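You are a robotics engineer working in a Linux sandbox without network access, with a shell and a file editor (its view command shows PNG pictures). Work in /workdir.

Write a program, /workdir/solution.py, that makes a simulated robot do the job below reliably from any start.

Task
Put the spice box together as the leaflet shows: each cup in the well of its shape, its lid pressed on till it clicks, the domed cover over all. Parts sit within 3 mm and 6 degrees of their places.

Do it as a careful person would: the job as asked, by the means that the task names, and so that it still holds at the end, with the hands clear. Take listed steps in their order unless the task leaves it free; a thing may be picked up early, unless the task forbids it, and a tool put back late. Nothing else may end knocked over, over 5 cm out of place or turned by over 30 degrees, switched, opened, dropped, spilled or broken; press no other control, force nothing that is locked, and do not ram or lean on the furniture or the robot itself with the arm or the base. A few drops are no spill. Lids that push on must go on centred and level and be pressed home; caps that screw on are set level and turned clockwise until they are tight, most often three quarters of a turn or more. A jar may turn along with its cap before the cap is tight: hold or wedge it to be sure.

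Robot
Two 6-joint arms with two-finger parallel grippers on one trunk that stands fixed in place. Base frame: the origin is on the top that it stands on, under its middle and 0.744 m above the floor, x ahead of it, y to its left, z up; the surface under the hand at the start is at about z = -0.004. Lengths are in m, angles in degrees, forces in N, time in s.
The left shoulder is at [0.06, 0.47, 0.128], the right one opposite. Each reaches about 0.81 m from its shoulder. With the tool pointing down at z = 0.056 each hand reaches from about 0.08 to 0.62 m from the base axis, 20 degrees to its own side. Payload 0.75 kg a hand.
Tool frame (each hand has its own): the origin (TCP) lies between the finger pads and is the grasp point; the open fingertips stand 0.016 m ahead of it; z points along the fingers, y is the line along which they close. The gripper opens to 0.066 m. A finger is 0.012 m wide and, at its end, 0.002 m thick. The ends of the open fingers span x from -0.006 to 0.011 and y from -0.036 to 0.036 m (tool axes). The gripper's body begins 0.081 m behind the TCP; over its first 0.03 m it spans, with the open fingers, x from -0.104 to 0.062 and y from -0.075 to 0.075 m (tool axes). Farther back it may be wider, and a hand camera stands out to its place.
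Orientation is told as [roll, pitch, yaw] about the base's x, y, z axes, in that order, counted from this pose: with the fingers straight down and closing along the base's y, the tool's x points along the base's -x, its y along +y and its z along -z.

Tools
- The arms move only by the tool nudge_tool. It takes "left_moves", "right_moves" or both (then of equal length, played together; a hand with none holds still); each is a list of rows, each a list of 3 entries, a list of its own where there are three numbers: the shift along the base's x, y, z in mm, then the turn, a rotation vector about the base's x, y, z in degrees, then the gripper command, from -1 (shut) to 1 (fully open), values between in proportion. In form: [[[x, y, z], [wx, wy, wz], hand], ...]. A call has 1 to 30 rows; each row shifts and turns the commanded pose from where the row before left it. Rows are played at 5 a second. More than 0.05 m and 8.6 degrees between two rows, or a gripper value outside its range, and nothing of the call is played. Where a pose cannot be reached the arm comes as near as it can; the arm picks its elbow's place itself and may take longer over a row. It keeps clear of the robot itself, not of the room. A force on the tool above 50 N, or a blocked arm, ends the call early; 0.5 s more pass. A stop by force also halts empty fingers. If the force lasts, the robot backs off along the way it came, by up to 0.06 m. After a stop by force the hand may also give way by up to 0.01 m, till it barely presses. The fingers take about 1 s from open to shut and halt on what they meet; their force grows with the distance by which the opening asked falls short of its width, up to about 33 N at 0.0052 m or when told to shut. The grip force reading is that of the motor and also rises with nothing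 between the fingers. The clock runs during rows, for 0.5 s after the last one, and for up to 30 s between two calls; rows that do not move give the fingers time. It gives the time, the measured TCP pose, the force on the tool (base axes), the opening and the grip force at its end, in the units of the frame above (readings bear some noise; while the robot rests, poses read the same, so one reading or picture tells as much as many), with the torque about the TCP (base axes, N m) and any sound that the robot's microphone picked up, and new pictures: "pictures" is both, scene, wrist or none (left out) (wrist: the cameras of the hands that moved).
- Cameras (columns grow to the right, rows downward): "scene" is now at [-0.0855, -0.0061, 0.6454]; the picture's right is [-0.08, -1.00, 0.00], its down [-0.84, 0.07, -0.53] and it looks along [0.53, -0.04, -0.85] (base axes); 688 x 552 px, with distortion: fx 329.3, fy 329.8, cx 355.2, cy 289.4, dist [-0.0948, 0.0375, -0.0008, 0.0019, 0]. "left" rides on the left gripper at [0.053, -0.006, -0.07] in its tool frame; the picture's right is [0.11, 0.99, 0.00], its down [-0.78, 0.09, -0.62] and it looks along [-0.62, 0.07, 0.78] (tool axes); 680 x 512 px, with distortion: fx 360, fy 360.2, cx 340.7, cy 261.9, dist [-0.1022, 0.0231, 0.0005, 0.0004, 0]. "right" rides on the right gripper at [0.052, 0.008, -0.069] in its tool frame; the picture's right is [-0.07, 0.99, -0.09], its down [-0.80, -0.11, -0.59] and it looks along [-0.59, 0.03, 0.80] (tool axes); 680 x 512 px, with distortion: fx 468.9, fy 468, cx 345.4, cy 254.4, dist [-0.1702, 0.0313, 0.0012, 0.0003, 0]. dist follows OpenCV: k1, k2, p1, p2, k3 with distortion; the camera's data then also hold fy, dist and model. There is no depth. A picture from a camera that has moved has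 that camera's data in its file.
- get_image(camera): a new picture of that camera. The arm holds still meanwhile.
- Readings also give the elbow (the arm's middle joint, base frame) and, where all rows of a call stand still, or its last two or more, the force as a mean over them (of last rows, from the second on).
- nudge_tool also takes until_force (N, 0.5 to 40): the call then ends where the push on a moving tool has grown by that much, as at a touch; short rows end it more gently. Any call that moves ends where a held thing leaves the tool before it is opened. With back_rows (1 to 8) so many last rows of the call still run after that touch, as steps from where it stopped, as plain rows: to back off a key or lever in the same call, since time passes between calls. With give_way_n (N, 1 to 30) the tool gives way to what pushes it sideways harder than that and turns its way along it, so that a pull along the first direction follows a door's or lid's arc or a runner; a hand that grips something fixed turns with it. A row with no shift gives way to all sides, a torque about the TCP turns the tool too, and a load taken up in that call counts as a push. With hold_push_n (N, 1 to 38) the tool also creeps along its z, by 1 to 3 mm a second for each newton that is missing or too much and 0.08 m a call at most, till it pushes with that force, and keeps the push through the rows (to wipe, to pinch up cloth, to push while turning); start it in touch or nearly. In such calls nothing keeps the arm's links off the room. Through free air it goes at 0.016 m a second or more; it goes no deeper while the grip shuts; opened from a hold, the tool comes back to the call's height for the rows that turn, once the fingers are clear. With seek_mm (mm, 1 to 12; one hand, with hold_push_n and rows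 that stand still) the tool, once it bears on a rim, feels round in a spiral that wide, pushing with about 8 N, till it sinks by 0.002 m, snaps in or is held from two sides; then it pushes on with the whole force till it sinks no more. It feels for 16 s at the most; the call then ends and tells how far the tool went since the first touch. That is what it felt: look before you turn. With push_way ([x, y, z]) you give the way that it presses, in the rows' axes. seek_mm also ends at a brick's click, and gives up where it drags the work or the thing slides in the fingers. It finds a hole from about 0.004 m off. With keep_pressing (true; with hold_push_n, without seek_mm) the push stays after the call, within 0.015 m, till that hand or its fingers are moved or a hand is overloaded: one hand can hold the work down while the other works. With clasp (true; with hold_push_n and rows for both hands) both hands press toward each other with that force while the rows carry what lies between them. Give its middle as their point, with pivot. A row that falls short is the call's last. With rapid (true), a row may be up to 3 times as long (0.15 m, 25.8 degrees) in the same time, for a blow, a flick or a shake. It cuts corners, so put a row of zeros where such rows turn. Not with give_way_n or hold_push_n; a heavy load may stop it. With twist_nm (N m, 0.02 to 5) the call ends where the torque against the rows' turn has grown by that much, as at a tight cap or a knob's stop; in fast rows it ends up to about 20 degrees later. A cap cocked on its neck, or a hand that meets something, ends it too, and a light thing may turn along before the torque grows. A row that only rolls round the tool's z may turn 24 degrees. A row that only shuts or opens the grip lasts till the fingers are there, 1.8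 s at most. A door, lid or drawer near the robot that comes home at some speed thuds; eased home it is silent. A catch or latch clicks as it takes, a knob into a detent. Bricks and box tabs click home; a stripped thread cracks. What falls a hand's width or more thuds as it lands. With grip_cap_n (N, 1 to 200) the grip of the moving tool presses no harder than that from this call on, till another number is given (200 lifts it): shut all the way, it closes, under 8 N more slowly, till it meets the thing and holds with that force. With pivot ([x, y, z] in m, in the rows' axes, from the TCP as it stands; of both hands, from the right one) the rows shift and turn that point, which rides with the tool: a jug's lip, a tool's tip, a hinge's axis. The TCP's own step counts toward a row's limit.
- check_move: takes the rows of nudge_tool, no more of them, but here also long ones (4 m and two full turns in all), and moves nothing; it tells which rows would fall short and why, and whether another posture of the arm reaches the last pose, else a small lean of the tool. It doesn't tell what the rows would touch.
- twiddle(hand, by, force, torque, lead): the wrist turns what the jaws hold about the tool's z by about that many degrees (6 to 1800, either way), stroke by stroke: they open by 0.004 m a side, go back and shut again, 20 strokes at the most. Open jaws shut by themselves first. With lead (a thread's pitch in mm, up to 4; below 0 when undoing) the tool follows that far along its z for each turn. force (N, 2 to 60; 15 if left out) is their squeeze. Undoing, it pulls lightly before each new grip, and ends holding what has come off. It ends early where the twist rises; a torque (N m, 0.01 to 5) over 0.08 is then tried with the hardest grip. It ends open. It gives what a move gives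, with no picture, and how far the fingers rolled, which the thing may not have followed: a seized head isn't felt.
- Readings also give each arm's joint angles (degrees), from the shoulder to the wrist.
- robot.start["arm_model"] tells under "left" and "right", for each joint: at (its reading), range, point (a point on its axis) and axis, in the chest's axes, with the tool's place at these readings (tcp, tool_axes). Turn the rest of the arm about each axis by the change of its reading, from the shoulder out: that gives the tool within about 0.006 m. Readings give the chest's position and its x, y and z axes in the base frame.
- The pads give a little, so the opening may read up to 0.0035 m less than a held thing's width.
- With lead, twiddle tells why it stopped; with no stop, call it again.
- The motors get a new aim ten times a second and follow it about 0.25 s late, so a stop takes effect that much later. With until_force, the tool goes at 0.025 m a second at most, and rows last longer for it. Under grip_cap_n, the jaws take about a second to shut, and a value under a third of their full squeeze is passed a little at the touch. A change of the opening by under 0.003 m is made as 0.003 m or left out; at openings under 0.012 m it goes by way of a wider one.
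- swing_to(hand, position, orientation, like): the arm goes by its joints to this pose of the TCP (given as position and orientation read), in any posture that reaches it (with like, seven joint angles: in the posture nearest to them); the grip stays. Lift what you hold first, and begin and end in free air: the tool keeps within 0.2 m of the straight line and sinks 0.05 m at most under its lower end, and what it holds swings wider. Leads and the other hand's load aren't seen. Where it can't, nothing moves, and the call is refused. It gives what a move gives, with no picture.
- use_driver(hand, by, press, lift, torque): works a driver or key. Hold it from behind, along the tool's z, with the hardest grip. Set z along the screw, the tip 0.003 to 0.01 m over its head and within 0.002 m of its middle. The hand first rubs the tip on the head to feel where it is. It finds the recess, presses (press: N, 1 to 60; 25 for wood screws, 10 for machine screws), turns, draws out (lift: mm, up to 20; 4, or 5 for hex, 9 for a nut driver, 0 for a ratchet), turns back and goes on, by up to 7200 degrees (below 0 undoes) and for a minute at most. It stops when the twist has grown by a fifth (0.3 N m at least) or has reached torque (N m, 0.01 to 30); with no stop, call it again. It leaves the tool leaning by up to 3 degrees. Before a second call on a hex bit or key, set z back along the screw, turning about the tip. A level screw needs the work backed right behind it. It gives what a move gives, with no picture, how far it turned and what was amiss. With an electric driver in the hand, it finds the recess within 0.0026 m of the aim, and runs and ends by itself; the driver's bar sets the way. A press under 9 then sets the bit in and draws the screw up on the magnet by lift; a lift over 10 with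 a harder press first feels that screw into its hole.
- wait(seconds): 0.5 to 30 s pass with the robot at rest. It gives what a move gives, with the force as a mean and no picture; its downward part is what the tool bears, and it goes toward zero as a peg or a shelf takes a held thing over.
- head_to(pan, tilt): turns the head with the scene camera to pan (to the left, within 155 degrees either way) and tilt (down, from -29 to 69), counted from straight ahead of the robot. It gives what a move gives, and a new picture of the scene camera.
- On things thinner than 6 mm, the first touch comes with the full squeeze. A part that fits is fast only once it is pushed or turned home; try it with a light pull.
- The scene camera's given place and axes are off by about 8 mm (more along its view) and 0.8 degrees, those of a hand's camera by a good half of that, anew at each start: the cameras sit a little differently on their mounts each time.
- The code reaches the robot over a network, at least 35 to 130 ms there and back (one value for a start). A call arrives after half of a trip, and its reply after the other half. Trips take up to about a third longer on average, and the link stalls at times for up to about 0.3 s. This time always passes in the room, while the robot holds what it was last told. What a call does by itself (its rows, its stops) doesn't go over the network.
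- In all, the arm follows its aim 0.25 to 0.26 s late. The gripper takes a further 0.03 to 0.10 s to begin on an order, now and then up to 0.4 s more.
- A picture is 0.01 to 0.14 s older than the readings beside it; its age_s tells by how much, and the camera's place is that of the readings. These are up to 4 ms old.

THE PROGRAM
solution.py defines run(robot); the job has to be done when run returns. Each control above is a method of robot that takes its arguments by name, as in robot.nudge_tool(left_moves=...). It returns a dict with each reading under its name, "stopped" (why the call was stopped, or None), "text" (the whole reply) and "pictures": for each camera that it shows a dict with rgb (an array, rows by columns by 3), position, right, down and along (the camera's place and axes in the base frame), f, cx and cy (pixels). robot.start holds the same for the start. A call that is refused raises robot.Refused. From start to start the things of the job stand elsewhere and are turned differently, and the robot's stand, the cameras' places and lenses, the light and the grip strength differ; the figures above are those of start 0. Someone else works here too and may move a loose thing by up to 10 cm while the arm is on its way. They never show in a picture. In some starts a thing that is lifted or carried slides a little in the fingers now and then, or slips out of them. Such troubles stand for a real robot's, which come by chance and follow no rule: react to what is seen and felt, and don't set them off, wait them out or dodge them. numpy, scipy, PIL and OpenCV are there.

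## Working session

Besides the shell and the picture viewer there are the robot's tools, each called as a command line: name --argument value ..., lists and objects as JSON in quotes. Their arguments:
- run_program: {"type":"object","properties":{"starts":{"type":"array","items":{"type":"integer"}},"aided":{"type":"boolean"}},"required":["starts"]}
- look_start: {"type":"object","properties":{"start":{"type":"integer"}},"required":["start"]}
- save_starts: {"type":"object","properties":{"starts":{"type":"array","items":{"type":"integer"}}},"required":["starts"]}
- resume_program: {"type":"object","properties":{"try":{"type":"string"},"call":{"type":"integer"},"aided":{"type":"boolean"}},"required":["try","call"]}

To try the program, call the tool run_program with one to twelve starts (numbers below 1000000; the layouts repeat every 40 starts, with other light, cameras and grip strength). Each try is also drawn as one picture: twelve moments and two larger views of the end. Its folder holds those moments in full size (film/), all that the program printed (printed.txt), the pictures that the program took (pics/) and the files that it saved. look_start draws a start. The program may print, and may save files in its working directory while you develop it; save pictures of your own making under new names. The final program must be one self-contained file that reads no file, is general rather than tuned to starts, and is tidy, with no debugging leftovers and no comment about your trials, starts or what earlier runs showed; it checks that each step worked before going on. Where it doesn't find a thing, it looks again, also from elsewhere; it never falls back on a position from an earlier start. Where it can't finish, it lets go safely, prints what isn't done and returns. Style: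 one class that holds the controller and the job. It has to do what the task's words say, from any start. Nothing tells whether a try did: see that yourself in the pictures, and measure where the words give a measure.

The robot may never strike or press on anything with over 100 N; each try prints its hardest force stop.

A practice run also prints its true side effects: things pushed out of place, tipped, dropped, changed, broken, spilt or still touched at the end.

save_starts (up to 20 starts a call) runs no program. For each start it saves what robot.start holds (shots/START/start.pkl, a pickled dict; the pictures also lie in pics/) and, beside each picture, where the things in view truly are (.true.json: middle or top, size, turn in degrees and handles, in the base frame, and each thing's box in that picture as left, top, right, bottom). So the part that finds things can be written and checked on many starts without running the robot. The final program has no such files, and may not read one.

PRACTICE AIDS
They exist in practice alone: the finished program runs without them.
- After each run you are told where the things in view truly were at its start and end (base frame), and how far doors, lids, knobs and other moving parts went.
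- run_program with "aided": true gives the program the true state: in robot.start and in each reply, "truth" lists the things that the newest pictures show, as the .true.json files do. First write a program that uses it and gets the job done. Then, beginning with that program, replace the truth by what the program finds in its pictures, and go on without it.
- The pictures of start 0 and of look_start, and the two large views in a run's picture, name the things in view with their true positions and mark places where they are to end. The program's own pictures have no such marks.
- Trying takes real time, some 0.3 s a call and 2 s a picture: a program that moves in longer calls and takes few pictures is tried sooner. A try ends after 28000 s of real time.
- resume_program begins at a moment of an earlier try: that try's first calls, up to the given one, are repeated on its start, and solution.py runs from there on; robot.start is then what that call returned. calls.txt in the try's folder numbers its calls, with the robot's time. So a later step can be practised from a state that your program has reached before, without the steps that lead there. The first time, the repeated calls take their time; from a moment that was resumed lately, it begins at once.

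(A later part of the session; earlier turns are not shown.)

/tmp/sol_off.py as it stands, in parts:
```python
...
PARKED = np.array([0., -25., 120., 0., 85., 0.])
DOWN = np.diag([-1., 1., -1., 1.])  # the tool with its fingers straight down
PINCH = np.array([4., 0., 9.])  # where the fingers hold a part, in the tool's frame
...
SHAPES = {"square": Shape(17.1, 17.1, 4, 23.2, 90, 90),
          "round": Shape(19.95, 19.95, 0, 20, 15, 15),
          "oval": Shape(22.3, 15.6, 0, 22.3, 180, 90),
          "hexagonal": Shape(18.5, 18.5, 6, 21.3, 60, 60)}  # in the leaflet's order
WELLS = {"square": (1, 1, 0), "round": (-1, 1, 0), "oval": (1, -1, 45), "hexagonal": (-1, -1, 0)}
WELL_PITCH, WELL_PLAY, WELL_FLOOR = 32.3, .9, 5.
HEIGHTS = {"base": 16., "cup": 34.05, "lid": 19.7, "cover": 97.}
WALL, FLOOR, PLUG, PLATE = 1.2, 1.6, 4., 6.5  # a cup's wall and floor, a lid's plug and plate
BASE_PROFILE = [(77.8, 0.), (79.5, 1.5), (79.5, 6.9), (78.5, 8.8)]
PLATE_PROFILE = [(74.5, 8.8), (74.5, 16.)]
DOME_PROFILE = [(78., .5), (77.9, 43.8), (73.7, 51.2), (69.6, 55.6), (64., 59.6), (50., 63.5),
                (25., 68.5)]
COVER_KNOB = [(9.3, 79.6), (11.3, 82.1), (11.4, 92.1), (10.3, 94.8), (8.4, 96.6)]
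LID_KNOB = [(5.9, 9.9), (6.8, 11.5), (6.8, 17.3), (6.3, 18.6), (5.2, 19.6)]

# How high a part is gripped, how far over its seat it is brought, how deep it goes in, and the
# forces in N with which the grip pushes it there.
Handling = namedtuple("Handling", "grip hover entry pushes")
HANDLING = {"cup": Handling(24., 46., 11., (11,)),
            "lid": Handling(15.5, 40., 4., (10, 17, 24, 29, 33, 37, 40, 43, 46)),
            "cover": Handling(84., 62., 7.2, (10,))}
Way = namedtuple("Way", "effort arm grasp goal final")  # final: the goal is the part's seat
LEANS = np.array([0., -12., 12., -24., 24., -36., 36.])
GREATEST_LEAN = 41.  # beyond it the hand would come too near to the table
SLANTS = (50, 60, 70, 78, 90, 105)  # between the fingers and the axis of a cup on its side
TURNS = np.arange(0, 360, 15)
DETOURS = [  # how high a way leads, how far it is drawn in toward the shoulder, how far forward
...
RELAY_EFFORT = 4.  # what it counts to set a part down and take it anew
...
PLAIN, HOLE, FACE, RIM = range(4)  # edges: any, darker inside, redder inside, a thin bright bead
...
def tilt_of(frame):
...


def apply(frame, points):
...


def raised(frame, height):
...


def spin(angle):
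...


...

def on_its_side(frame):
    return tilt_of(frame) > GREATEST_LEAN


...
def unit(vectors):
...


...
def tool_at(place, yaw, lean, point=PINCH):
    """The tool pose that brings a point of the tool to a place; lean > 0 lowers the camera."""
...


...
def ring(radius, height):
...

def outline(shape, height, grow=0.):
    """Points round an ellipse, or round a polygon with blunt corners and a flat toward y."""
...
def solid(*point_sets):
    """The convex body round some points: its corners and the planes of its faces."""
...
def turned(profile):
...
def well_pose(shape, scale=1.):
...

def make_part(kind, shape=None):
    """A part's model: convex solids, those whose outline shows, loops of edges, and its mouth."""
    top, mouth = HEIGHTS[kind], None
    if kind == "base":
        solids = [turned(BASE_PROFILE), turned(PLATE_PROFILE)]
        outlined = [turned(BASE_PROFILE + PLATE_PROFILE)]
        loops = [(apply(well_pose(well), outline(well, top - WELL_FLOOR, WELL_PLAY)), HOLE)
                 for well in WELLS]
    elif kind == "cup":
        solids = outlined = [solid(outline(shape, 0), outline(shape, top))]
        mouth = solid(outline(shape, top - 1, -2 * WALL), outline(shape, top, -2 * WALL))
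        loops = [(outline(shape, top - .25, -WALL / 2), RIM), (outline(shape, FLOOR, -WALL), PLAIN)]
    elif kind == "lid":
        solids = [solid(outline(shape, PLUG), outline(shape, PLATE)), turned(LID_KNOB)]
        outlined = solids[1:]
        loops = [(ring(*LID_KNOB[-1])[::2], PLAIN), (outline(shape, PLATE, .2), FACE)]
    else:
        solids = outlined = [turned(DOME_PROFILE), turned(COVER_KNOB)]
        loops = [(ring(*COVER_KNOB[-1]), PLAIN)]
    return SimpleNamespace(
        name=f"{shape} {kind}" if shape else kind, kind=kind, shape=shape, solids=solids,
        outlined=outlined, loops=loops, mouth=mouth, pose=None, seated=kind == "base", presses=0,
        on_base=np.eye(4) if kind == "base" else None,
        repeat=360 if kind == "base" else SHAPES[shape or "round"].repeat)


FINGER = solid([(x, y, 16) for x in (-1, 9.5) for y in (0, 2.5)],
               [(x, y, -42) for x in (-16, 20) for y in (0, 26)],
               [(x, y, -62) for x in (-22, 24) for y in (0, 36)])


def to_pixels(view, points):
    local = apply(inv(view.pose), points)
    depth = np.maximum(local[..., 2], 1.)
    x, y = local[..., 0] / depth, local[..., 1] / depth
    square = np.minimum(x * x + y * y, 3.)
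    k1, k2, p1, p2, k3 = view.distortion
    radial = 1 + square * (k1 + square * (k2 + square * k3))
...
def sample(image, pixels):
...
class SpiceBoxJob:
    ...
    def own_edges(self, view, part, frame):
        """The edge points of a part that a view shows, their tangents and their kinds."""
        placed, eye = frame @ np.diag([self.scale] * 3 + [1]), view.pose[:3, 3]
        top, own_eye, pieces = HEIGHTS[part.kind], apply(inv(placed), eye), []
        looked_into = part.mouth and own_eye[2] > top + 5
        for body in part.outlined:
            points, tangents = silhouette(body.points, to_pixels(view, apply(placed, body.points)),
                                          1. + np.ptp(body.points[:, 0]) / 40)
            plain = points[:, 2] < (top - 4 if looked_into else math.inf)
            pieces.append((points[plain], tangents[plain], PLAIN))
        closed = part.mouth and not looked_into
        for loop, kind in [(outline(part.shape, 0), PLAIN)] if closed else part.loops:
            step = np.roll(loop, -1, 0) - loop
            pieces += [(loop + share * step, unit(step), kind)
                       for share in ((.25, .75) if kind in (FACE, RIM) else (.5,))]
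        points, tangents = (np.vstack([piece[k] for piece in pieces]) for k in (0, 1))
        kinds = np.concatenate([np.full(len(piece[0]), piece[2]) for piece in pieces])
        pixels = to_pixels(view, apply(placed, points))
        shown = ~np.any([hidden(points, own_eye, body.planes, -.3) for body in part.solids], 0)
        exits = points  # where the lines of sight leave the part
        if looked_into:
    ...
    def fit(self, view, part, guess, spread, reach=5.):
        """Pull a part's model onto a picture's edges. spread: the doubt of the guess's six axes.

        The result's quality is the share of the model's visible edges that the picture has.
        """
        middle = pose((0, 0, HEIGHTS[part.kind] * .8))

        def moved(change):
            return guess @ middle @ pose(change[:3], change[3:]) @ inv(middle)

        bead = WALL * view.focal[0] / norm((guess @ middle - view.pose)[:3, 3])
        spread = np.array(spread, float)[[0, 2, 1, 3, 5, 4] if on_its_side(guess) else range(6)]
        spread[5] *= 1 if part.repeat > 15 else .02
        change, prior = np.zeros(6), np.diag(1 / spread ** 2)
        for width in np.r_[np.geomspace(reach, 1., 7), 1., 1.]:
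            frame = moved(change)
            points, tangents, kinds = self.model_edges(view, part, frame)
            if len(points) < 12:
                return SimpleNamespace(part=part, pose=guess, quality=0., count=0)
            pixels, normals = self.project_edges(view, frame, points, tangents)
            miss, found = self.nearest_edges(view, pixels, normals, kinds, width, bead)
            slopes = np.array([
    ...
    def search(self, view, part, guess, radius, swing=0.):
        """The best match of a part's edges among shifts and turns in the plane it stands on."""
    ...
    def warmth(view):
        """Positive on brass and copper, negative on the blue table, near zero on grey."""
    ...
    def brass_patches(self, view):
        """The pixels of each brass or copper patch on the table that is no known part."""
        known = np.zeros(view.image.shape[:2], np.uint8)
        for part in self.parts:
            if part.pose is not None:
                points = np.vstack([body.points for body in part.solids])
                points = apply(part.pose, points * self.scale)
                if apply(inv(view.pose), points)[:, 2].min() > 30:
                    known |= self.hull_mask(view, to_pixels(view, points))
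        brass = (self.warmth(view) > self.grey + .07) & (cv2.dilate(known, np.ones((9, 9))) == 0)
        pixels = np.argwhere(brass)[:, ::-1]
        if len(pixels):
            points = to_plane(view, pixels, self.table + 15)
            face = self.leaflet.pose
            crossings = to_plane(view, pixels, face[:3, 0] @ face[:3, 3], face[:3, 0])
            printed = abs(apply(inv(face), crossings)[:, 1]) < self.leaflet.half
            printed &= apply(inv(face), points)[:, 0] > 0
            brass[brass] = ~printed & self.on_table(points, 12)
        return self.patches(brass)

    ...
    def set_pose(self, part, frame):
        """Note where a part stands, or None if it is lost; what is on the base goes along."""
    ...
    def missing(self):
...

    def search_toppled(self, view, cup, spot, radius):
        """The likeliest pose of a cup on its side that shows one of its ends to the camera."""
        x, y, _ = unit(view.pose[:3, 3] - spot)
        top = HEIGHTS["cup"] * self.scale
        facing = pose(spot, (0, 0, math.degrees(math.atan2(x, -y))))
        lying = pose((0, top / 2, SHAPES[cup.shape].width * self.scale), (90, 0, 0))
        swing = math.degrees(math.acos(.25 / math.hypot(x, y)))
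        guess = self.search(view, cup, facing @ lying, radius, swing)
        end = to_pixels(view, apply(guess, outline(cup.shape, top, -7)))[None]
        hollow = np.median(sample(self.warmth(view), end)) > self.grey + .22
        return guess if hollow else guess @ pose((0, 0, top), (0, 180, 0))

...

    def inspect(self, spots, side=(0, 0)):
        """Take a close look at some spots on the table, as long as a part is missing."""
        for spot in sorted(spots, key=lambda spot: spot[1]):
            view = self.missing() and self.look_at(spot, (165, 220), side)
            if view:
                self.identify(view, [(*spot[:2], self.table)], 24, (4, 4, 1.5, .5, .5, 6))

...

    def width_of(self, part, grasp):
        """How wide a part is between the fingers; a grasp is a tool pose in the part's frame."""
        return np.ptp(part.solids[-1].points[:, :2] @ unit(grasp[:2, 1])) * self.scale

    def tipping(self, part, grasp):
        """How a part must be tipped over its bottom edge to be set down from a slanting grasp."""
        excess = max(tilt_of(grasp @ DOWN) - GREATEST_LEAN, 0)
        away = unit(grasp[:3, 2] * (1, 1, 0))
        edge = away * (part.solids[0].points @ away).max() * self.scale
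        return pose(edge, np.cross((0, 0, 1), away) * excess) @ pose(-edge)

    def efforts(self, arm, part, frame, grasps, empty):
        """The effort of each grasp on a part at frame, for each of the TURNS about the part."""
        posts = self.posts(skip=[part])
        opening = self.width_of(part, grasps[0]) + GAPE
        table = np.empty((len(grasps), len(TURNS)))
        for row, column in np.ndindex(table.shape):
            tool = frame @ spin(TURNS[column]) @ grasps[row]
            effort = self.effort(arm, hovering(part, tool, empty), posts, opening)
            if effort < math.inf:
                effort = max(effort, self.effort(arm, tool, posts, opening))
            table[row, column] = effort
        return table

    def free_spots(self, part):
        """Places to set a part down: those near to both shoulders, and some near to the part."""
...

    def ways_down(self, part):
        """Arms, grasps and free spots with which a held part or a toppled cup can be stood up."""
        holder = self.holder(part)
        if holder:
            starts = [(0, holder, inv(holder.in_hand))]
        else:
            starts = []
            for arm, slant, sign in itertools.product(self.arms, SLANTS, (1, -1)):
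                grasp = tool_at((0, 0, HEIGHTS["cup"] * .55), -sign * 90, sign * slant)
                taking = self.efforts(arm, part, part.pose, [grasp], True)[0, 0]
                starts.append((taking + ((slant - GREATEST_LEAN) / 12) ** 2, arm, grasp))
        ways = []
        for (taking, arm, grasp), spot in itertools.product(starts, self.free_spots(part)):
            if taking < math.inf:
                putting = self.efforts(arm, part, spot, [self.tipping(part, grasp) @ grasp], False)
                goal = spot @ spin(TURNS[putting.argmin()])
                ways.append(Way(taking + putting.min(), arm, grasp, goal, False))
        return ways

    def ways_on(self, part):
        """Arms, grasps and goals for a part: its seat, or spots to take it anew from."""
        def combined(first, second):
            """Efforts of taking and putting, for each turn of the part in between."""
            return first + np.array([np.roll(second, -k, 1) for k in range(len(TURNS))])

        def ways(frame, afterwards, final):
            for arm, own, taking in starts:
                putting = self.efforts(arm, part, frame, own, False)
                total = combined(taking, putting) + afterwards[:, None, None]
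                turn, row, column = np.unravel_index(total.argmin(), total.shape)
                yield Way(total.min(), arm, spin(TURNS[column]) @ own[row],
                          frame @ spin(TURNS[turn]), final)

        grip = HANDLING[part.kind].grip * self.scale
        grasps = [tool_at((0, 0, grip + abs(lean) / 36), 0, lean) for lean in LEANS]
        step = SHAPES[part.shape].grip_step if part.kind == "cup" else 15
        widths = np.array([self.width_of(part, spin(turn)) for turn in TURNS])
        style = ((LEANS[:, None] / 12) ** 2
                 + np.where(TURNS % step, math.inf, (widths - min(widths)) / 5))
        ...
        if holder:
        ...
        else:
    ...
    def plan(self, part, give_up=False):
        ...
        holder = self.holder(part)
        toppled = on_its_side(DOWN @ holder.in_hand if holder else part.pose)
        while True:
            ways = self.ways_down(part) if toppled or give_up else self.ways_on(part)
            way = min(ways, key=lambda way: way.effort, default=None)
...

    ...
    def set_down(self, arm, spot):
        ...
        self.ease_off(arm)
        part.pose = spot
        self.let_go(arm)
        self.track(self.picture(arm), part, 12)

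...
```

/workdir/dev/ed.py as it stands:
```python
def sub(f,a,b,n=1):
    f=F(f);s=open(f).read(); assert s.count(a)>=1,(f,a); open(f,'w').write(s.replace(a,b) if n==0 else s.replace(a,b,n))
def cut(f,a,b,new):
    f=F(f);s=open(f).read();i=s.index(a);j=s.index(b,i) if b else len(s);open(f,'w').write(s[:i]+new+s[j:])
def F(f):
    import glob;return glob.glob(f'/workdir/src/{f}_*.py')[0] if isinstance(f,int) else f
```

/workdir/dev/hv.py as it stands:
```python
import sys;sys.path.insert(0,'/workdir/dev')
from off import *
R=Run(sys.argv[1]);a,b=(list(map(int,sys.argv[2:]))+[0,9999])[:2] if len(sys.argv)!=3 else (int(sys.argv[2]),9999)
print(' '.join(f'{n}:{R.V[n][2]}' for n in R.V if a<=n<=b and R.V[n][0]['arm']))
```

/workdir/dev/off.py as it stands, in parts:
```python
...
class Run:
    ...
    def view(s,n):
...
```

run_program --starts '[162,163,164,165,166,167,168,169,180,181,182,183]'

```text
start 162: the program ran to its end; ended at 2208 s after 1672 calls; force stops 0; side effects: none; picture: runs/034_start162/film.png
truly, at the start (base frame, m): spice box base middle [0.408, -0.074, 0.0], turned -162.0 degrees; round spice cup middle [0.176, 0.33, 0.009], turned 37.0 degrees; square spice cup middle [0.364, 0.27, 0.009], turned -93.0 degrees; hexagonal spice cup middle [0.399, 0.124, 0.009], turned -48.0 degrees; oval spice cup middle [0.206, 0.071, 0.009], turned 11.0 degrees; domed cover middle [0.403, -0.314, 0.04], turned -176.0 degrees; round copper lid middle [0.223, -0.403, 0.002], turned 37.0 degrees; square copper lid middle [0.241, -0.126, 0.002], turned -48.0 degrees; hexagonal copper lid middle [0.423, 0.376, 0.002], turned 60.0 degrees; oval copper lid middle [0.219, -0.002, 0.002], turned 57.0 degrees; leaflet middle [0.632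, -0.061, 0.127], turned -80.0 degrees
truly, at the end (base frame, m): spice box base middle [0.409, -0.073, 0.0], turned -162.0 degrees; round spice cup middle [0.449, -0.093, 0.014], turned -19.0 degrees; square spice cup middle [0.389, -0.114, 0.014], turned 108.0 degrees; hexagonal spice cup middle [0.43, -0.033, 0.015], turned -42.0 degrees; oval spice cup middle [0.369, -0.052, 0.014], turned -117.0 degrees; domed cover middle [0.403, -0.314, 0.04], turned -176.0 degrees; round copper lid middle [0.449, -0.093, 0.037], turned 22.0 degrees; square copper lid middle [0.389, -0.114, 0.037], turned -72.0 degrees; hexagonal copper lid middle [0.387, 0.21, 0.002], turned 153.0 degrees; oval copper lid middle [0.369, -0.052, 0.037], turned 65.0 degrees
Trouble: the hexagonal cup is not quite home
Trouble: stopped in row 10 (left hand): the held thing left the tool; the commanded pose is now the measured one
Trouble: the hexagonal lid is not to be found
Trouble: the hexagonal lid is not to be found
Trouble: the hexagonal lid is not to be found
Trouble: the hexagonal lid is not to be found
Trouble: the hexagonal lid is not to be found
Trouble: the hexagonal lid is not to be found
Trouble: the hexagonal lid is not to be found
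Not in place: hexagonal lid, cover

start 163: the program ran to its end; ended at 788 s after 599 calls; force stops 0; side effects: none; picture: runs/034_start163/film.png
truly, at the start (base frame, m): spice box base middle [0.094, 0.153, 0.003], turned -170.0 degrees; round spice cup middle [0.408, 0.281, 0.012], turned -170.0 degrees; square spice cup middle [0.277, 0.164, 0.012], turned -15.0 degrees; hexagonal spice cup middle [0.353, 0.341, 0.012], turned 170.0 degrees; oval spice cup middle [0.409, 0.084, 0.012], turned 163.0 degrees; domed cover middle [0.317, -0.162, 0.043], turned -171.0 degrees; round copper lid middle [0.244, 0.368, 0.005], turned 6.0 degrees; square copper lid middle [0.051, -0.143, 0.005], turned -24.0 degrees; hexagonal copper lid middle [0.21, 0.014, 0.005], turned -45.0 degrees; oval copper lid middle [-0.014, -0.171, 0.005], turned -16.0 degrees
truly, at the end (base frame, m): spice box base middle [0.093, 0.152, 0.003], turned -170.0 degrees; domed cover middle [0.094, 0.153, 0.051], turned -176.0 degrees
The spice box is put together.

start 164: the program ran to its end; ended at 595 s after 483 calls; force stops 0; side effects: none; picture: runs/034_start164/film.png
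truly, at the start (base frame, m): spice box base middle [0.36, 0.015, 0.002], turned -10.0 degrees; round spice cup middle [0.1, 0.171, 0.011], turned -110.0 degrees; square spice cup middle [0.325, 0.174, 0.011], turned -15.0 degrees; hexagonal spice cup middle [0.507, 0.302, 0.011], turned -90.0 degrees; oval spice cup middle [0.461, 0.155, 0.011], turned -98.0 degrees; domed cover middle [0.244, -0.203, 0.043], turned -93.0 degrees; round copper lid middle [0.187, -0.027, 0.004], turned 143.0 degrees; square copper lid middle [0.35, -0.342, 0.004], turned -149.0 degrees; hexagonal copper lid middle [0.024, -0.183, 0.004], turned 98.0 degrees; oval copper lid middle [0.159, 0.349, 0.004], turned -40.0 degrees; leaflet middle [0.568, -0.125, 0.119], turned -108.0 degrees
truly, at the end (base frame, m): spice box base middle [0.359, 0.016, 0.002], turned -10.0 degrees; round spice cup middle [0.333, 0.053, 0.016], turned -89.0 degrees; square spice cup middle [0.397, 0.042, 0.016], turned -10.0 degrees; hexagonal spice cup middle [0.321, -0.01, 0.016], turned -130.0 degrees; oval spice cup middle [0.385, -0.022, 0.016], turned -144.0 degrees; domed cover middle [0.359, 0.015, 0.051], turned -88.0 degrees; round copper lid middle [0.333, 0.053, 0.039], turned 164.0 degrees; square copper lid middle [0.397, 0.042, 0.039], turned 169.0 degrees; oval copper lid middle [0.385, -0.022, 0.039], turned -142.0 degrees
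The spice box is put together.

start 165: the program ran to its end; ended at 765 s after 598 calls; force stops 0; side effects: none; picture: runs/034_start165/film.png
truly, at the start (base frame, m): spice box base middle [0.341, -0.096, 0.002], turned 92.0 degrees; round spice cup middle [0.175, -0.069, 0.011], turned 175.0 degrees; square spice cup middle [0.202, 0.275, 0.011], turned -109.0 degrees; hexagonal spice cup middle [0.344, 0.093, 0.011], turned -121.0 degrees; oval spice cup middle [0.217, 0.087, 0.011], turned 107.0 degrees; domed cover middle [0.365, -0.365, 0.043], turned 134.0 degrees; round copper lid middle [0.127, 0.049, 0.004], turned -119.0 degrees; square copper lid middle [0.183, -0.345, 0.004], turned 36.0 degrees; hexagonal copper lid middle [0.199, 0.335, 0.004], turned 95.0 degrees; oval copper lid middle [0.071, -0.28, 0.004], turned 151.0 degrees; leaflet middle [0.591, -0.026, 0.137], turned -84.0 degrees
truly, at the end (base frame, m): spice box base middle [0.341, -0.096, 0.002], turned 92.0 degrees; round spice cup middle [0.309, -0.129, 0.017], turned 162.0 degrees; square spice cup middle [0.307, -0.063, 0.016], turned -178.0 degrees; hexagonal spice cup middle [0.375, -0.127, 0.016], turned -29.0 degrees; domed cover middle [0.341, -0.096, 0.052], turned 166.0 degrees; round copper lid middle [0.31, -0.129, 0.041], turned -178.0 degrees; square copper lid middle [0.307, -0.063, 0.04], turned 2.0 degrees; hexagonal copper lid middle [0.375, -0.127, 0.04], turned 29.0 degrees
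The spice box is put together.

start 166: the program ran to its end; ended at 847 s after 604 calls; force stops 0; side effects: none; picture: runs/034_start166/film.png
truly, at the start (base frame, m): spice box base middle [0.232, 0.006, 0.006], turned -35.0 degrees; round spice cup middle [0.239, 0.284, 0.015], turned -23.0 degrees; square spice cup middle [0.312, 0.231, 0.015], turned 158.0 degrees; hexagonal spice cup middle [0.058, 0.147, 0.015], turned 103.0 degrees; oval spice cup middle [0.415, -0.025, 0.015], turned 26.0 degrees; domed cover middle [0.35, -0.286, 0.046], turned 85.0 degrees; round copper lid middle [0.069, -0.342, 0.008], turned -85.0 degrees; square copper lid middle [0.343, -0.144, 0.008], turned -118.0 degrees; hexagonal copper lid middle [0.2, -0.289, 0.008], turned -74.0 degrees; oval copper lid middle [0.118, 0.326, 0.008], turned -95.0 degrees; leaflet middle [0.559, -0.049, 0.132], turned -96.0 degrees
truly, at the end (base frame, m): spice box base middle [0.232, 0.006, 0.006], turned -35.0 degrees; round spice cup middle [0.223, 0.05, 0.02], turned -41.0 degrees; square spice cup middle [0.276, 0.013, 0.02], turned 146.0 degrees; hexagonal spice cup middle [0.187, -0.003, 0.02], turned 25.0 degrees; oval spice cup middle [0.24, -0.039, 0.02], turned -171.0 degrees; domed cover middle [0.231, 0.005, 0.054], turned 111.0 degrees; round copper lid middle [0.223, 0.05, 0.043], turned -15.0 degrees; square copper lid middle [0.276, 0.013, 0.043], turned -34.0 degrees; hexagonal copper lid middle [0.187, -0.003, 0.043], turned -34.0 degrees; oval copper lid middle [0.24, -0.039, 0.043], turned -170.0 degrees
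The spice box is put together.

start 167: the program ran to its end; ended at 670 s after 547 calls; force stops 0; side effects: none; picture: runs/034_start167/film.png
truly, at the start (base frame, m): spice box base middle [0.337, 0.019, 0.002], turned 50.0 degrees; round spice cup middle [0.374, 0.328, 0.011], turned -62.0 degrees; square spice cup middle [0.412, 0.38, 0.011], turned -26.0 degrees; hexagonal spice cup middle [0.462, 0.277, 0.011], turned -44.0 degrees; oval spice cup middle [0.263, 0.203, 0.011], turned 59.0 degrees; domed cover middle [0.265, -0.304, 0.042], turned 162.0 degrees; round copper lid middle [0.145, -0.105, 0.004], turned 61.0 degrees; square copper lid middle [0.142, 0.118, 0.004], turned 87.0 degrees; hexagonal copper lid middle [0.369, -0.164, 0.004], turned 91.0 degrees; oval copper lid middle [0.483, 0.185, 0.004], turned 96.0 degrees; leaflet middle [0.626, 0.002, 0.129], turned -103.0 degrees
truly, at the end (base frame, m): spice box base middle [0.337, 0.019, 0.002], turned 50.0 degrees; round spice cup middle [0.292, 0.015, 0.016], turned -103.0 degrees; square spice cup middle [0.333, 0.064, 0.016], turned -130.0 degrees; hexagonal spice cup middle [0.34, -0.025, 0.016], turned 170.0 degrees; oval spice cup middle [0.382, 0.023, 0.017], turned 95.0 degrees; domed cover middle [0.337, 0.018, 0.051], turned -163.0 degrees; round copper lid middle [0.292, 0.015, 0.039], turned 98.0 degrees; square copper lid middle [0.333, 0.064, 0.039], turned 141.0 degrees; hexagonal copper lid middle [0.34, -0.025, 0.039], turned 170.0 degrees; oval copper lid middle [0.382, 0.023, 0.039], turned 94.0 degrees
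The spice box is put together.

start 168: the program ran to its end; ended at 584 s after 469 calls; force stops 0; side effects: none; picture: runs/034_start168/film.png
truly, at the start (base frame, m): spice box base middle [0.282, 0.104, 0.008], turned -87.0 degrees; round spice cup middle [0.184, 0.278, 0.017], turned -93.0 degrees; square spice cup middle [0.416, 0.029, 0.017], turned -30.0 degrees; hexagonal spice cup middle [0.412, 0.331, 0.017], turned -13.0 degrees; oval spice cup middle [0.367, 0.247, 0.017], turned -28.0 degrees; domed cover middle [0.397, -0.17, 0.049], turned -92.0 degrees; round copper lid middle [0.085, -0.126, 0.009], turned 58.0 degrees; square copper lid middle [0.446, 0.265, 0.009], turned -17.0 degrees; hexagonal copper lid middle [0.17, 0.01, 0.009], turned -117.0 degrees; oval copper lid middle [0.314, -0.291, 0.009], turned -20.0 degrees; leaflet middle [0.62, 0.148, 0.132], turned -98.0 degrees
truly, at the end (base frame, m): spice box base middle [0.283, 0.104, 0.008], turned -87.0 degrees; round spice cup middle [0.314, 0.139, 0.022], turned -91.0 degrees; square spice cup middle [0.317, 0.073, 0.022], turned 3.0 degrees; hexagonal spice cup middle [0.248, 0.136, 0.022], turned -27.0 degrees; oval spice cup middle [0.251, 0.069, 0.022], turned -42.0 degrees; domed cover middle [0.283, 0.103, 0.058], turned -74.0 degrees; round copper lid middle [0.314, 0.139, 0.046], turned 137.0 degrees; square copper lid middle [0.317, 0.073, 0.046], turned 3.0 degrees; hexagonal copper lid middle [0.248, 0.136, 0.046], turned -88.0 degrees; oval copper lid middle [0.251, 0.069, 0.046], turned -44.0 degrees
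The spice box is put together.

start 169: the program ran to its end; ended at 576 s after 484 calls; force stops 0; side effects: none; picture: runs/034_start169/film.png
truly, at the start (base frame, m): spice box base middle [0.216, 0.076, 0.002], turned -65.0 degrees; round spice cup middle [0.189, 0.21, 0.011], turned 110.0 degrees; square spice cup middle [0.241, 0.284, 0.011], turned 108.0 degrees; hexagonal spice cup middle [0.168, 0.355, 0.011], turned 102.0 degrees; oval spice cup middle [0.335, 0.283, 0.011], turned -84.0 degrees; domed cover middle [0.343, -0.283, 0.041], turned -162.0 degrees; round copper lid middle [0.283, -0.105, 0.003], turned -17.0 degrees; square copper lid middle [0.386, 0.052, 0.003], turned 20.0 degrees; hexagonal copper lid middle [0.217, -0.319, 0.003], turned 69.0 degrees; oval copper lid middle [0.362, 0.207, 0.003], turned 106.0 degrees; leaflet middle [0.594, -0.072, 0.122], turned -83.0 degrees
truly, at the end (base frame, m): spice box base middle [0.216, 0.076, 0.001], turned -65.0 degrees; round spice cup middle [0.232, 0.119, 0.015], turned 105.0 degrees; square spice cup middle [0.259, 0.061, 0.015], turned 114.0 degrees; hexagonal spice cup middle [0.174, 0.092, 0.015], turned 115.0 degrees; oval spice cup middle [0.2, 0.034, 0.015], turned -20.0 degrees; domed cover middle [0.216, 0.075, 0.05], turned -106.0 degrees; round copper lid middle [0.232, 0.119, 0.038], turned -5.0 degrees; square copper lid middle [0.259, 0.061, 0.038], turned 25.0 degrees; oval copper lid middle [0.2, 0.034, 0.038], turned 160.0 degrees
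The spice box is put together.

start 180: the program ran to its end; ended at 863 s after 646 calls; force stops 0; side effects: none; picture: runs/034_start180/film.png
truly, at the start (base frame, m): spice box base middle [0.251, 0.176, 0.007], turned 84.0 degrees; round spice cup middle [-0.006, 0.278, 0.016], turned 29.0 degrees; square spice cup middle [0.427, 0.253, 0.016], turned -160.0 degrees; hexagonal spice cup middle [0.28, 0.057, 0.016], turned 8.0 degrees; oval spice cup middle [0.082, 0.262, 0.016], turned -147.0 degrees; domed cover middle [0.303, -0.222, 0.046], turned -101.0 degrees; round copper lid middle [0.058, -0.283, 0.008], turned 40.0 degrees; square copper lid middle [0.317, -0.014, 0.008], turned 35.0 degrees; hexagonal copper lid middle [0.378, -0.014, 0.008], turned -69.0 degrees; oval copper lid middle [0.263, 0.524, 0.008], turned -29.0 degrees; leaflet middle [0.574, -0.015, 0.137], turned -99.0 degrees
truly, at the end (base frame, m): spice box base middle [0.17, 0.175, 0.007], turned 79.0 degrees; domed cover middle [0.169, 0.175, 0.055], turned -97.0 degrees
Trouble: the base is not where it was
The spice box is put together.

start 181: the program ran to its end; ended at 728 s after 551 calls; force stops 0; side effects: none; picture: runs/034_start181/film.png
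truly, at the start (base frame, m): spice box base middle [0.342, 0.011, 0.005], turned -45.0 degrees; round spice cup middle [0.145, 0.079, 0.015], turned 164.0 degrees; square spice cup middle [0.399, 0.197, 0.015], turned 157.0 degrees; hexagonal spice cup middle [0.499, -0.061, 0.015], turned 178.0 degrees; oval spice cup middle [0.433, 0.125, 0.015], turned -165.0 degrees; domed cover middle [0.377, -0.342, 0.046], turned 85.0 degrees; round copper lid middle [0.203, -0.206, 0.007], turned 103.0 degrees; square copper lid middle [0.299, -0.188, 0.007], turned 161.0 degrees; hexagonal copper lid middle [0.207, -0.421, 0.007], turned 173.0 degrees; oval copper lid middle [0.084, 0.012, 0.007], turned -95.0 degrees; leaflet middle [0.643, -0.174, 0.127], turned -97.0 degrees
truly, at the end (base frame, m): spice box base middle [0.342, 0.008, 0.005], turned -45.0 degrees; round spice cup middle [0.342, 0.054, 0.019], turned -166.0 degrees; square spice cup middle [0.388, 0.007, 0.019], turned -135.0 degrees; hexagonal spice cup middle [0.296, 0.007, 0.019], turned -45.0 degrees; oval spice cup middle [0.342, -0.039, 0.019], turned -179.0 degrees; domed cover middle [0.343, 0.008, 0.055], turned 131.0 degrees
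The spice box is put together.

start 182: the program ran to its end; ended at 744 s after 573 calls; force stops 0; side effects: none; picture: runs/034_start182/film.png
truly, at the start (base frame, m): spice box base middle [0.333, -0.015, 0.005], turned -111.0 degrees; round spice cup middle [0.316, 0.333, 0.014], turned 72.0 degrees; square spice cup middle [0.349, 0.415, 0.014], turned -97.0 degrees; hexagonal spice cup middle [0.248, 0.26, 0.014], turned -146.0 degrees; oval spice cup middle [0.351, 0.182, 0.014], turned 177.0 degrees; domed cover middle [0.318, -0.34, 0.047], turned 170.0 degrees; round copper lid middle [0.041, -0.105, 0.007], turned -50.0 degrees; square copper lid middle [0.443, -0.133, 0.007], turned 178.0 degrees; hexagonal copper lid middle [0.491, 0.165, 0.007], turned -121.0 degrees; oval copper lid middle [0.236, -0.134, 0.007], turned -127.0 degrees; leaflet middle [0.639, 0.024, 0.138], turned -96.0 degrees
truly, at the end (base frame, m): spice box base middle [0.332, -0.013, 0.005], turned -112.0 degrees; round spice cup middle [0.376, 0.005, 0.019], turned 5.0 degrees; square spice cup middle [0.351, -0.056, 0.019], turned 68.0 degrees; hexagonal spice cup middle [0.315, 0.03, 0.019], turned -172.0 degrees; oval spice cup middle [0.289, -0.032, 0.019], turned 113.0 degrees; domed cover middle [0.332, -0.014, 0.055], turned 164.0 degrees; round copper lid middle [0.376, 0.005, 0.043], turned 138.0 degrees; square copper lid middle [0.351, -0.056, 0.043], turned 158.0 degrees; hexagonal copper lid middle [0.315, 0.03, 0.043], turned 8.0 degrees; oval copper lid middle [0.289, -0.032, 0.043], turned -68.0 degrees
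Trouble: the cover is not where it was
The spice box is put together.

start 183: the program ran to its end; ended at 734 s after 551 calls; force stops 0; side effects: none; picture: runs/034_start183/film.png
truly, at the start (base frame, m): spice box base middle [0.273, 0.023, -0.001], turned -85.0 degrees; round spice cup middle [0.415, 0.361, 0.009], turned -77.0 degrees; square spice cup middle [0.397, 0.109, 0.009], turned 152.0 degrees; hexagonal spice cup middle [0.2, 0.257, 0.009], turned 29.0 degrees; oval spice cup middle [0.353, 0.274, 0.009], turned -56.0 degrees; domed cover middle [0.232, -0.209, 0.04], turned -87.0 degrees; round copper lid middle [0.224, 0.399, 0.001], turned 122.0 degrees; square copper lid middle [0.098, 0.043, 0.001], turned -94.0 degrees; hexagonal copper lid middle [0.442, 0.008, 0.001], turned -35.0 degrees; oval copper lid middle [0.163, 0.2, 0.001], turned 158.0 degrees; leaflet middle [0.593, -0.056, 0.129], turned -85.0 degrees
truly, at the end (base frame, m): spice box base middle [0.273, 0.022, -0.001], turned -85.0 degrees; round spice cup middle [0.303, 0.057, 0.013], turned -118.0 degrees; square spice cup middle [0.308, -0.007, 0.013], turned -175.0 degrees; hexagonal spice cup middle [0.239, 0.052, 0.013], turned 35.0 degrees; oval spice cup middle [0.244, -0.012, 0.013], turned 138.0 degrees; domed cover middle [0.273, 0.023, 0.049], turned -172.0 degrees; round copper lid middle [0.303, 0.057, 0.037], turned 56.0 degrees; square copper lid middle [0.308, -0.007, 0.037], turned -85.0 degrees; hexagonal copper lid middle [0.239, 0.052, 0.037], turned 95.0 degrees; oval copper lid middle [0.244, -0.012, 0.037], turned 139.0 degrees
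Trouble: the oval cup is not where it was
The spice box is put together.
```

```bash
cd /workdir/dev; n=$(grep -m1 'held thing left' ../runs/034_start162/notes.txt | cut -d' ' -f1); echo $n; python3 calls.py 034_start162 $((n-4)) $((n+1)) | cut -c1-150; python3 hv.py 034_start162 $n $((n+40)); python3 show.py 034_start162 $(python3 hv.py 034_start162 $n $((n+40)) | tr ' ' '\n' | cut -d: -f1 | head -4)
```

```text
575
571 l 2 sum [ 5.9 -3.7  4. ] pos [418.9 373.1  13.9] [1.5, -21.7, -64.3] F [-8.8, 2.2, 3.1] w27.5 
572 l 3 sum [0. 0. 0.] pos [419.4 372.6  14.1] [1.7, -21.7, -64.4] F [-7.7, 2.4, 1.3] w11.9 
573 get_image {}
574 l 5 sum [ 2.8  0.3 33.8] pos [419.1 373.5  37.8] [1.8, -21.5, -64.1] F [-1.1, 0.6, -7.5] w11.9 
575 l 19 sum [   6.6 -411.6   52.8] pos [417.8 180.6  87.8] [3.9, -17.9, -53.9] F [-1.3, 0.6, -1.1] w0.0 stopped in row 10 (left hand): the held thing
576 l 3 sum [0. 0. 0.] pos [417.7 180.4  87.8] [3.8, -17.9, -53.8] F [0.0, -1.2, -0.1] w14.1 
586:look_at 592:look_at 598:look_at 604:look_at 610:look_at 615:look_at
```

View /tmp/m.png

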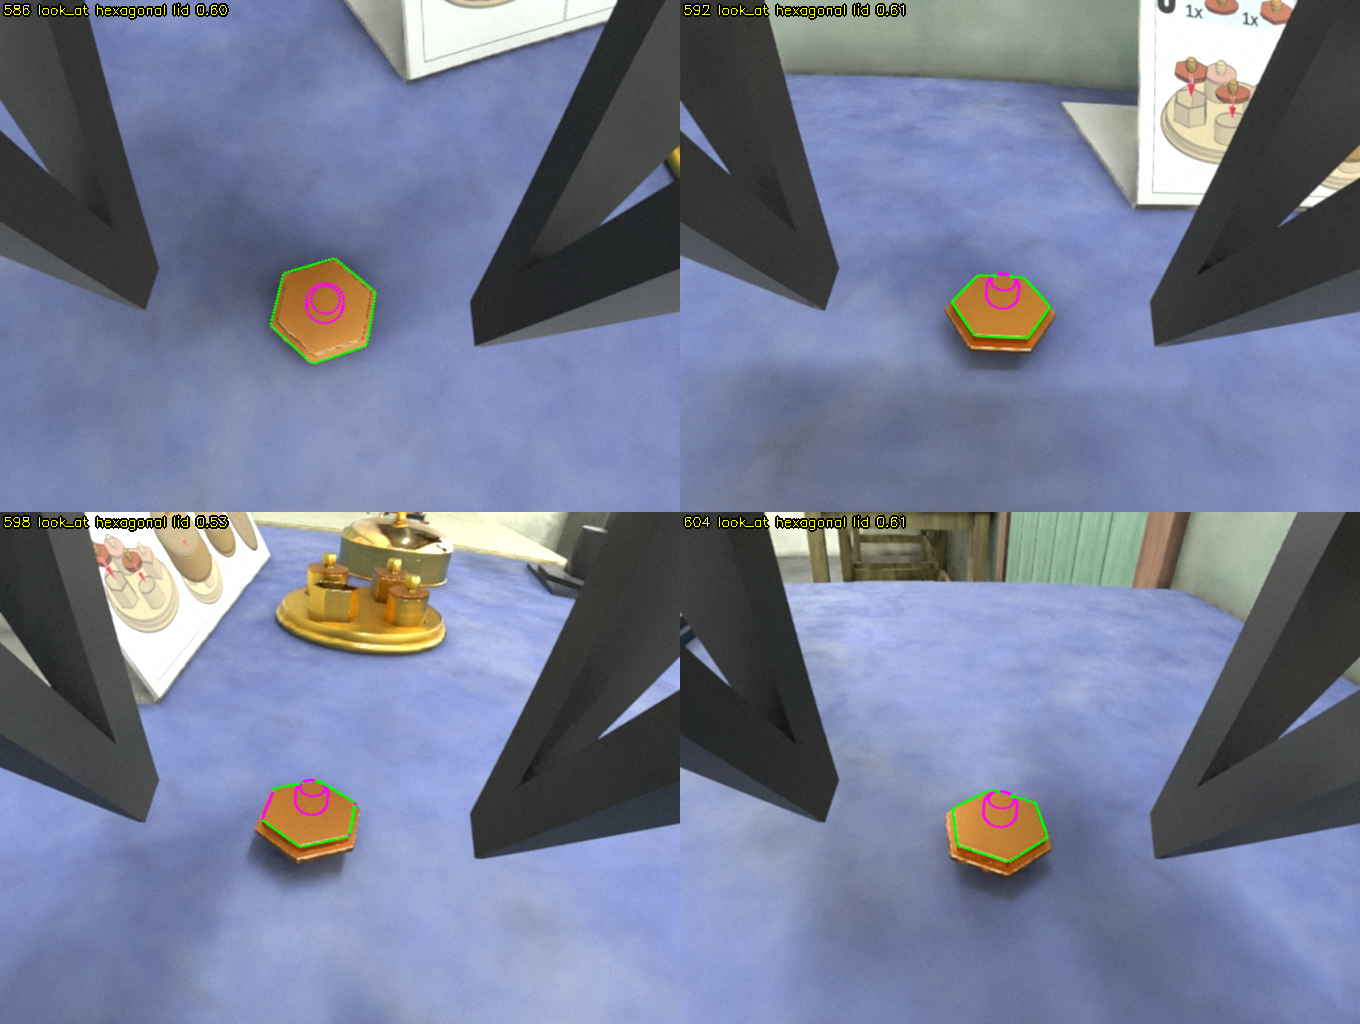

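```bash
cd /workdir/dev; rm -rf /tmp/src_034; cp -r ../src /tmp/src_034; cat > /tmp/e.py <<'E'
import sys;sys.path.insert(0,'/workdir/dev')
from ed import *
cut(1,'# How high a part is gripped','Way = ','''# How high a part is gripped, how far over its seat it is brought, how deep it goes in, and the
# forces in N with which the grip pushes it there.
Handling = namedtuple("Handling", "grip hover entry pushes")
HANDLING = {"cup": Handling(24., 46., 11., (11,)),
            "lid": Handling(15.5, 40., 4., (10, 17, 24, 29, 33, 37, 40, 43, 46)),
            "cover": Handling(84., 62., 7.2, (10,))}
TOPPLED_GRIP = {"cup": 18.7, "lid": 5.}  # where along its axis a toppled part is gripped
SAFE_TILT = {"cup": 42., "lid": 63., "cover": 50.}  # let go at this tilt, a part stands up
''')
sub(1,'SLANTS = (50, 60, 70, 78, 90, 105)  # between the fingers and the axis of a cup on its side\n','RIGHTING_LEANS = (40, 34, 27, 20, 10, 0, -15)  # of a hand that takes a toppled part\n')
cut(1,'def make_part(','FINGER = solid','''def make_part(kind, shape=None):
    """A part's model and what is known of its place.

    solids: its convex bodies; outlined: those whose outline shows; loops and underside: its
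    edges seen from above and from below; side_tilt: its tilt when it lies on its side.
    """
    top, mouth, underside, side_tilt = HEIGHTS[kind], None, [], 90.
    if kind == "base":
        solids = [turned(BASE_PROFILE), turned(PLATE_PROFILE)]
        outlined = [turned(BASE_PROFILE + PLATE_PROFILE)]
        loops = [(apply(well_pose(well), outline(well, top - WELL_FLOOR, WELL_PLAY)), HOLE)
                 for well in WELLS]
    elif kind == "cup":
        solids = outlined = [solid(outline(shape, 0), outline(shape, top))]
        mouth = solid(outline(shape, top - 1, -2 * WALL), outline(shape, top, -2 * WALL))
        loops = [(outline(shape, top - .25, -WALL / 2), RIM), (outline(shape, FLOOR, -WALL), PLAIN)]
        underside = [(outline(shape, 0), PLAIN)]
    elif kind == "lid":
        plug, edge = outline(shape, 0, -WALL), outline(shape, PLUG)
        solids = [solid(plug, edge, outline(shape, PLATE)), turned(LID_KNOB)]
        outlined = solids[1:]
        loops = [(ring(*LID_KNOB[-1])[::2], PLAIN), (outline(shape, PLATE, .2), FACE)]
        underside = [(plug, FACE), (edge, FACE)]
        side_tilt += max(math.degrees(math.atan2(height - PLATE, SHAPES[shape].width - radius))
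                         for radius, height in LID_KNOB)
    else:
        solids = outlined = [turned(DOME_PROFILE), turned(COVER_KNOB)]
        loops = [(ring(*COVER_KNOB[-1]), PLAIN)]
    return SimpleNamespace(
        name=f"{shape} {kind}" if shape else kind, kind=kind, shape=shape, solids=solids,
        points=np.vstack([body.points for body in solids]), outlined=outlined, loops=loops,
        underside=underside, mouth=mouth, side_tilt=side_tilt,
        repeat=360 if kind == "base" else SHAPES[shape or "round"].repeat,
        pose=None, on_base=np.eye(4) if kind == "base" else None, seated=kind == "base", presses=0)


''')
sub(5,'''        looked_into = part.mouth and own_eye[2] > top + 5
''','''        from_above = own_eye[2] > (top + 5 if part.mouth else PLATE)
        looked_into = part.mouth and from_above
''')
sub(5,'''        closed = part.mouth and not looked_into
        for loop, kind in [(outline(part.shape, 0), PLAIN)] if closed else part.loops:
''','''        for loop, kind in part.loops if from_above else part.underside:
''')
sub(5,'''        middle = pose((0, 0, HEIGHTS[part.kind] * .8))

        def moved(change):
            return guess @ middle @ pose(change[:3], change[3:]) @ inv(middle)

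        bead = WALL * view.focal[0] / norm((guess @ middle - view.pose)[:3, 3])
        spread = np.array(spread, float)[[0, 2, 1, 3, 5, 4] if on_its_side(guess) else range(6)]
        spread[5] *= 1 if part.repeat > 15 else .02
''','''        middle = pose(apply(guess, (0, 0, HEIGHTS[part.kind] * .8)))

        def moved(change):
            return middle @ pose(change[:3], change[3:]) @ inv(middle) @ guess

        bead = WALL * view.focal[0] / norm((middle - view.pose)[:3, 3])
        spread = np.array(spread, float)
        spread[5] *= 1 if part.repeat > 15 or toppled(guess) else .02
''')
sub(6,'''                points = np.vstack([body.points for body in part.solids])
                points = apply(part.pose, points * self.scale)
''','''                points = apply(part.pose, part.points * self.scale)
''')
cut(6,'    def search_toppled(','    def inspect(','''    def grounded(self, part, frame):
        """A frame raised or lowered until a part in it touches the plane z = 0."""
        return raised(frame, -apply(frame, part.points * self.scale)[:, 2].min())

    def upright_guesses(self, view, part, spot, radius):
        return [self.search(view, part, pose(spot), radius, part.repeat // 30 * 15)]

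    def toppled_guesses(self, view, part, spot, radius):
        """Likely poses, in a slanting view, of a lid turned over or of a cup that shows an end."""
        x, y, z = unit(view.pose[:3, 3] - spot)
        if z > .92:
            return []
        top = HEIGHTS[part.kind] * self.scale
        lying, over = (pose(spot, (0, 0, math.degrees(math.atan2(x, -y))))
                       @ self.grounded(part, pose(turn=(tilt, 0, 0)) @ pose((0, 0, -top / 2)))
                       for tilt in (part.side_tilt, 180))
        if part.kind == "lid":
            return [self.search(view, part, guess, radius, 180) for guess in (lying, over)]
        swing = math.degrees(math.acos(.25 / math.hypot(x, y)))
        guess = self.search(view, part, lying, radius, swing)
        end = to_pixels(view, apply(guess, outline(part.shape, top, -7)))[None]
        hollow = np.median(sample(self.warmth(view), end)) > self.grey + .22
        return [guess if hollow else guess @ pose((0, 0, top), (0, 180, 0))]

    def identify(self, view, spots, radius, spread):
        """Tell which of the missing cups and lids is within a radius of one of some spots."""
        for guesses, least in ((self.upright_guesses, .75), (self.toppled_guesses, .78)):
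            fits = [self.fit(view, part, guess, spread, 4.)
                    for part in self.missing() if part.shape
                    for spot in spots for guess in guesses(view, part, spot, radius)]
            good = [fit for fit in fits if fit.quality > least and fit.count > 70]
            if good:
                best = max(good, key=lambda fit: fit.quality)
                self.set_pose(best.part, best.pose)
                return

''')
cut(7,'    def width_of(','    def efforts(','''    def width_of(self, part, grasp):
        """How wide a part is between the fingers; a grasp is a tool pose in the part's frame."""
        body = part.solids[0 if toppled(grasp @ DOWN) else -1]
        return np.ptp(body.points[:, :2] @ unit(grasp[:2, 1])) * self.scale

    def tipping(self, part, grasp):
        """How a part in a slanting grasp is tipped over its edge to be set down.

        Where it would not stand up from there, it is laid on its side.
        """
        angle = max(tilt_of(grasp @ DOWN) - GREATEST_LEAN, 0)
        if angle > SAFE_TILT[part.kind]:
            angle = max(angle, part.side_tilt)
        away = unit(grasp[:3, 2] * (1, 1, 0))
        edge = away * (part.points @ away).max() * self.scale
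        return self.grounded(part, pose(edge, np.cross((0, 0, 1), away) * angle) @ pose(-edge))

''')
cut(7,'    def ways_down(','    def ways_on(','''    def ways_down(self, part):
        """Arms, grasps and free spots with which a held or toppled part can be set down."""
        def slanting(yaw, slant):
            place = (0, 0, TOPPLED_GRIP[part.kind] * self.scale)
            return [tool_at(place, yaw, slant), tool_at(place, yaw + 180, -slant)]

        holder, starts, ways = self.holder(part), [], []
        if holder:
            starts.append((0, holder, inv(holder.in_hand)))
        for arm, lean in itertools.product([] if holder else self.arms, RIGHTING_LEANS):
            grasps = slanting(0, tilt_of(part.pose) - lean)
            taking = self.efforts(arm, part, part.pose, grasps, True) + (GREATEST_LEAN - lean) / 5
            for row, column in np.argwhere((taking < math.inf) & (TURNS % 90 == 0)):
                grasp = spin(TURNS[column]) @ grasps[row]
                if abs((part.pose @ grasp)[2, 1]) < .3:
                    starts.append((taking[row, column], arm, grasp))
        starts = sorted(starts, key=lambda start: start[0])[:6]
        for (taking, arm, grasp), spot in itertools.product(starts, self.free_spots(part)):
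            tipping = self.tipping(part, grasp)
            rest = self.efforts(arm, part, spot, [grasp], False, tipping)[0]
            if tilt_of(tipping) > SAFE_TILT[part.kind]:
                yaw = math.degrees(math.atan2(grasp[1, 2], grasp[0, 2]))
                grasps = slanting(yaw, part.side_tilt - RIGHTING_LEANS[0])
                rest += 2 * RELAY_EFFORT + np.min([self.efforts(
                    other, part, spot, grasps, True, tipping) for other in self.arms], (0, 1))
            goal = spot @ spin(TURNS[rest.argmin()])
            ways.append(Way(taking + rest.min(), arm, grasp, goal, False))
        return ways

''')
sub(7,'''frame, grasps, empty):
        """The effort of each grasp on a part at frame, for each of the TURNS about the part."""''','''frame, grasps, empty, tipping=LEVEL):
        """The effort of each grasp on a part at frame, for each of the TURNS about its z."""''')
sub(7,'frame @ spin(TURNS[column]) @ grasps[row]\n            effort','frame @ spin(TURNS[column]) @ tipping @ grasps[row]\n            effort')
sub(7,'self.width_of(part, spin(turn))','self.width_of(part, spin(turn) @ DOWN)')
sub(7,'''        toppled = on_its_side(DOWN''','''        lying = toppled(DOWN''')
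sub(7,'if toppled or give_up','if lying or give_up')
sub(1,'def on_its_side(','def toppled(')
sub(1,'DOWN = np.diag','LEVEL = np.eye(4)\nDOWN = np.diag')
sub(8,'        part.pose = spot\n','        part.pose = goal if tilt_of(goal) > SAFE_TILT[part.kind] else spot\n')
E
python3 /tmp/e.py; grep -n on_its_side ../src/*; awk 'length>100' ../src/*.py; python3 i1.py 034_start162 592 598 604 610; python3 - <<'E'
import sys;sys.path.insert(0,'/workdir/dev')
from off import *
R=Run('034_start162');print([(n,R.V[n][2]) for n in R.V if 575<n<590])
E
```

```text
592 [386.86 212.23   7.69] [272.22 210.78 124.75] ['hexagonal lid']
   hexagonal lid 0.88 129 [392.05 209.39   9.37] [-0.02  0.01 -1.  ]
   hexagonal lid 0.61 97 [406.45 209.85 -10.84] [-0.01  0.    1.  ]
598 [386.86 212.23   7.69] [365.83 326.08 124.56] ['hexagonal lid']
   hexagonal lid 0.72 115 [388.39 212.24  13.77] [ 0.01  0.01 -1.  ]
   hexagonal lid 0.53 84 [391.96 193.56  -9.45] [-0.   -0.01  1.  ]
604 [386.85 212.13   7.69] [368.07  98.02 124.6 ] ['hexagonal lid']
   hexagonal lid 0.83 132 [389.44 212.72   9.46] [ 0.01 -0.02 -1.  ]
   hexagonal lid 0.61 97 [391.84 224.92  -9.27] [-0.01  0.    1.  ]
610 [386.86 212.23   7.69] [494.42 251.97 125.61] ['hexagonal lid']
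   hexagonal lid 0.70 112 [389.36 210.27  12.29] [ 0.  0. -1.]
   hexagonal lid 0.57 91 [373.59 204.24  -9.52] [-0.   -0.01  1.  ]
[(579, 'find'), (582, 'scan_scene'), (584, 'check_scene'), (586, 'look_at'), (589, 'scan_scene')]
```

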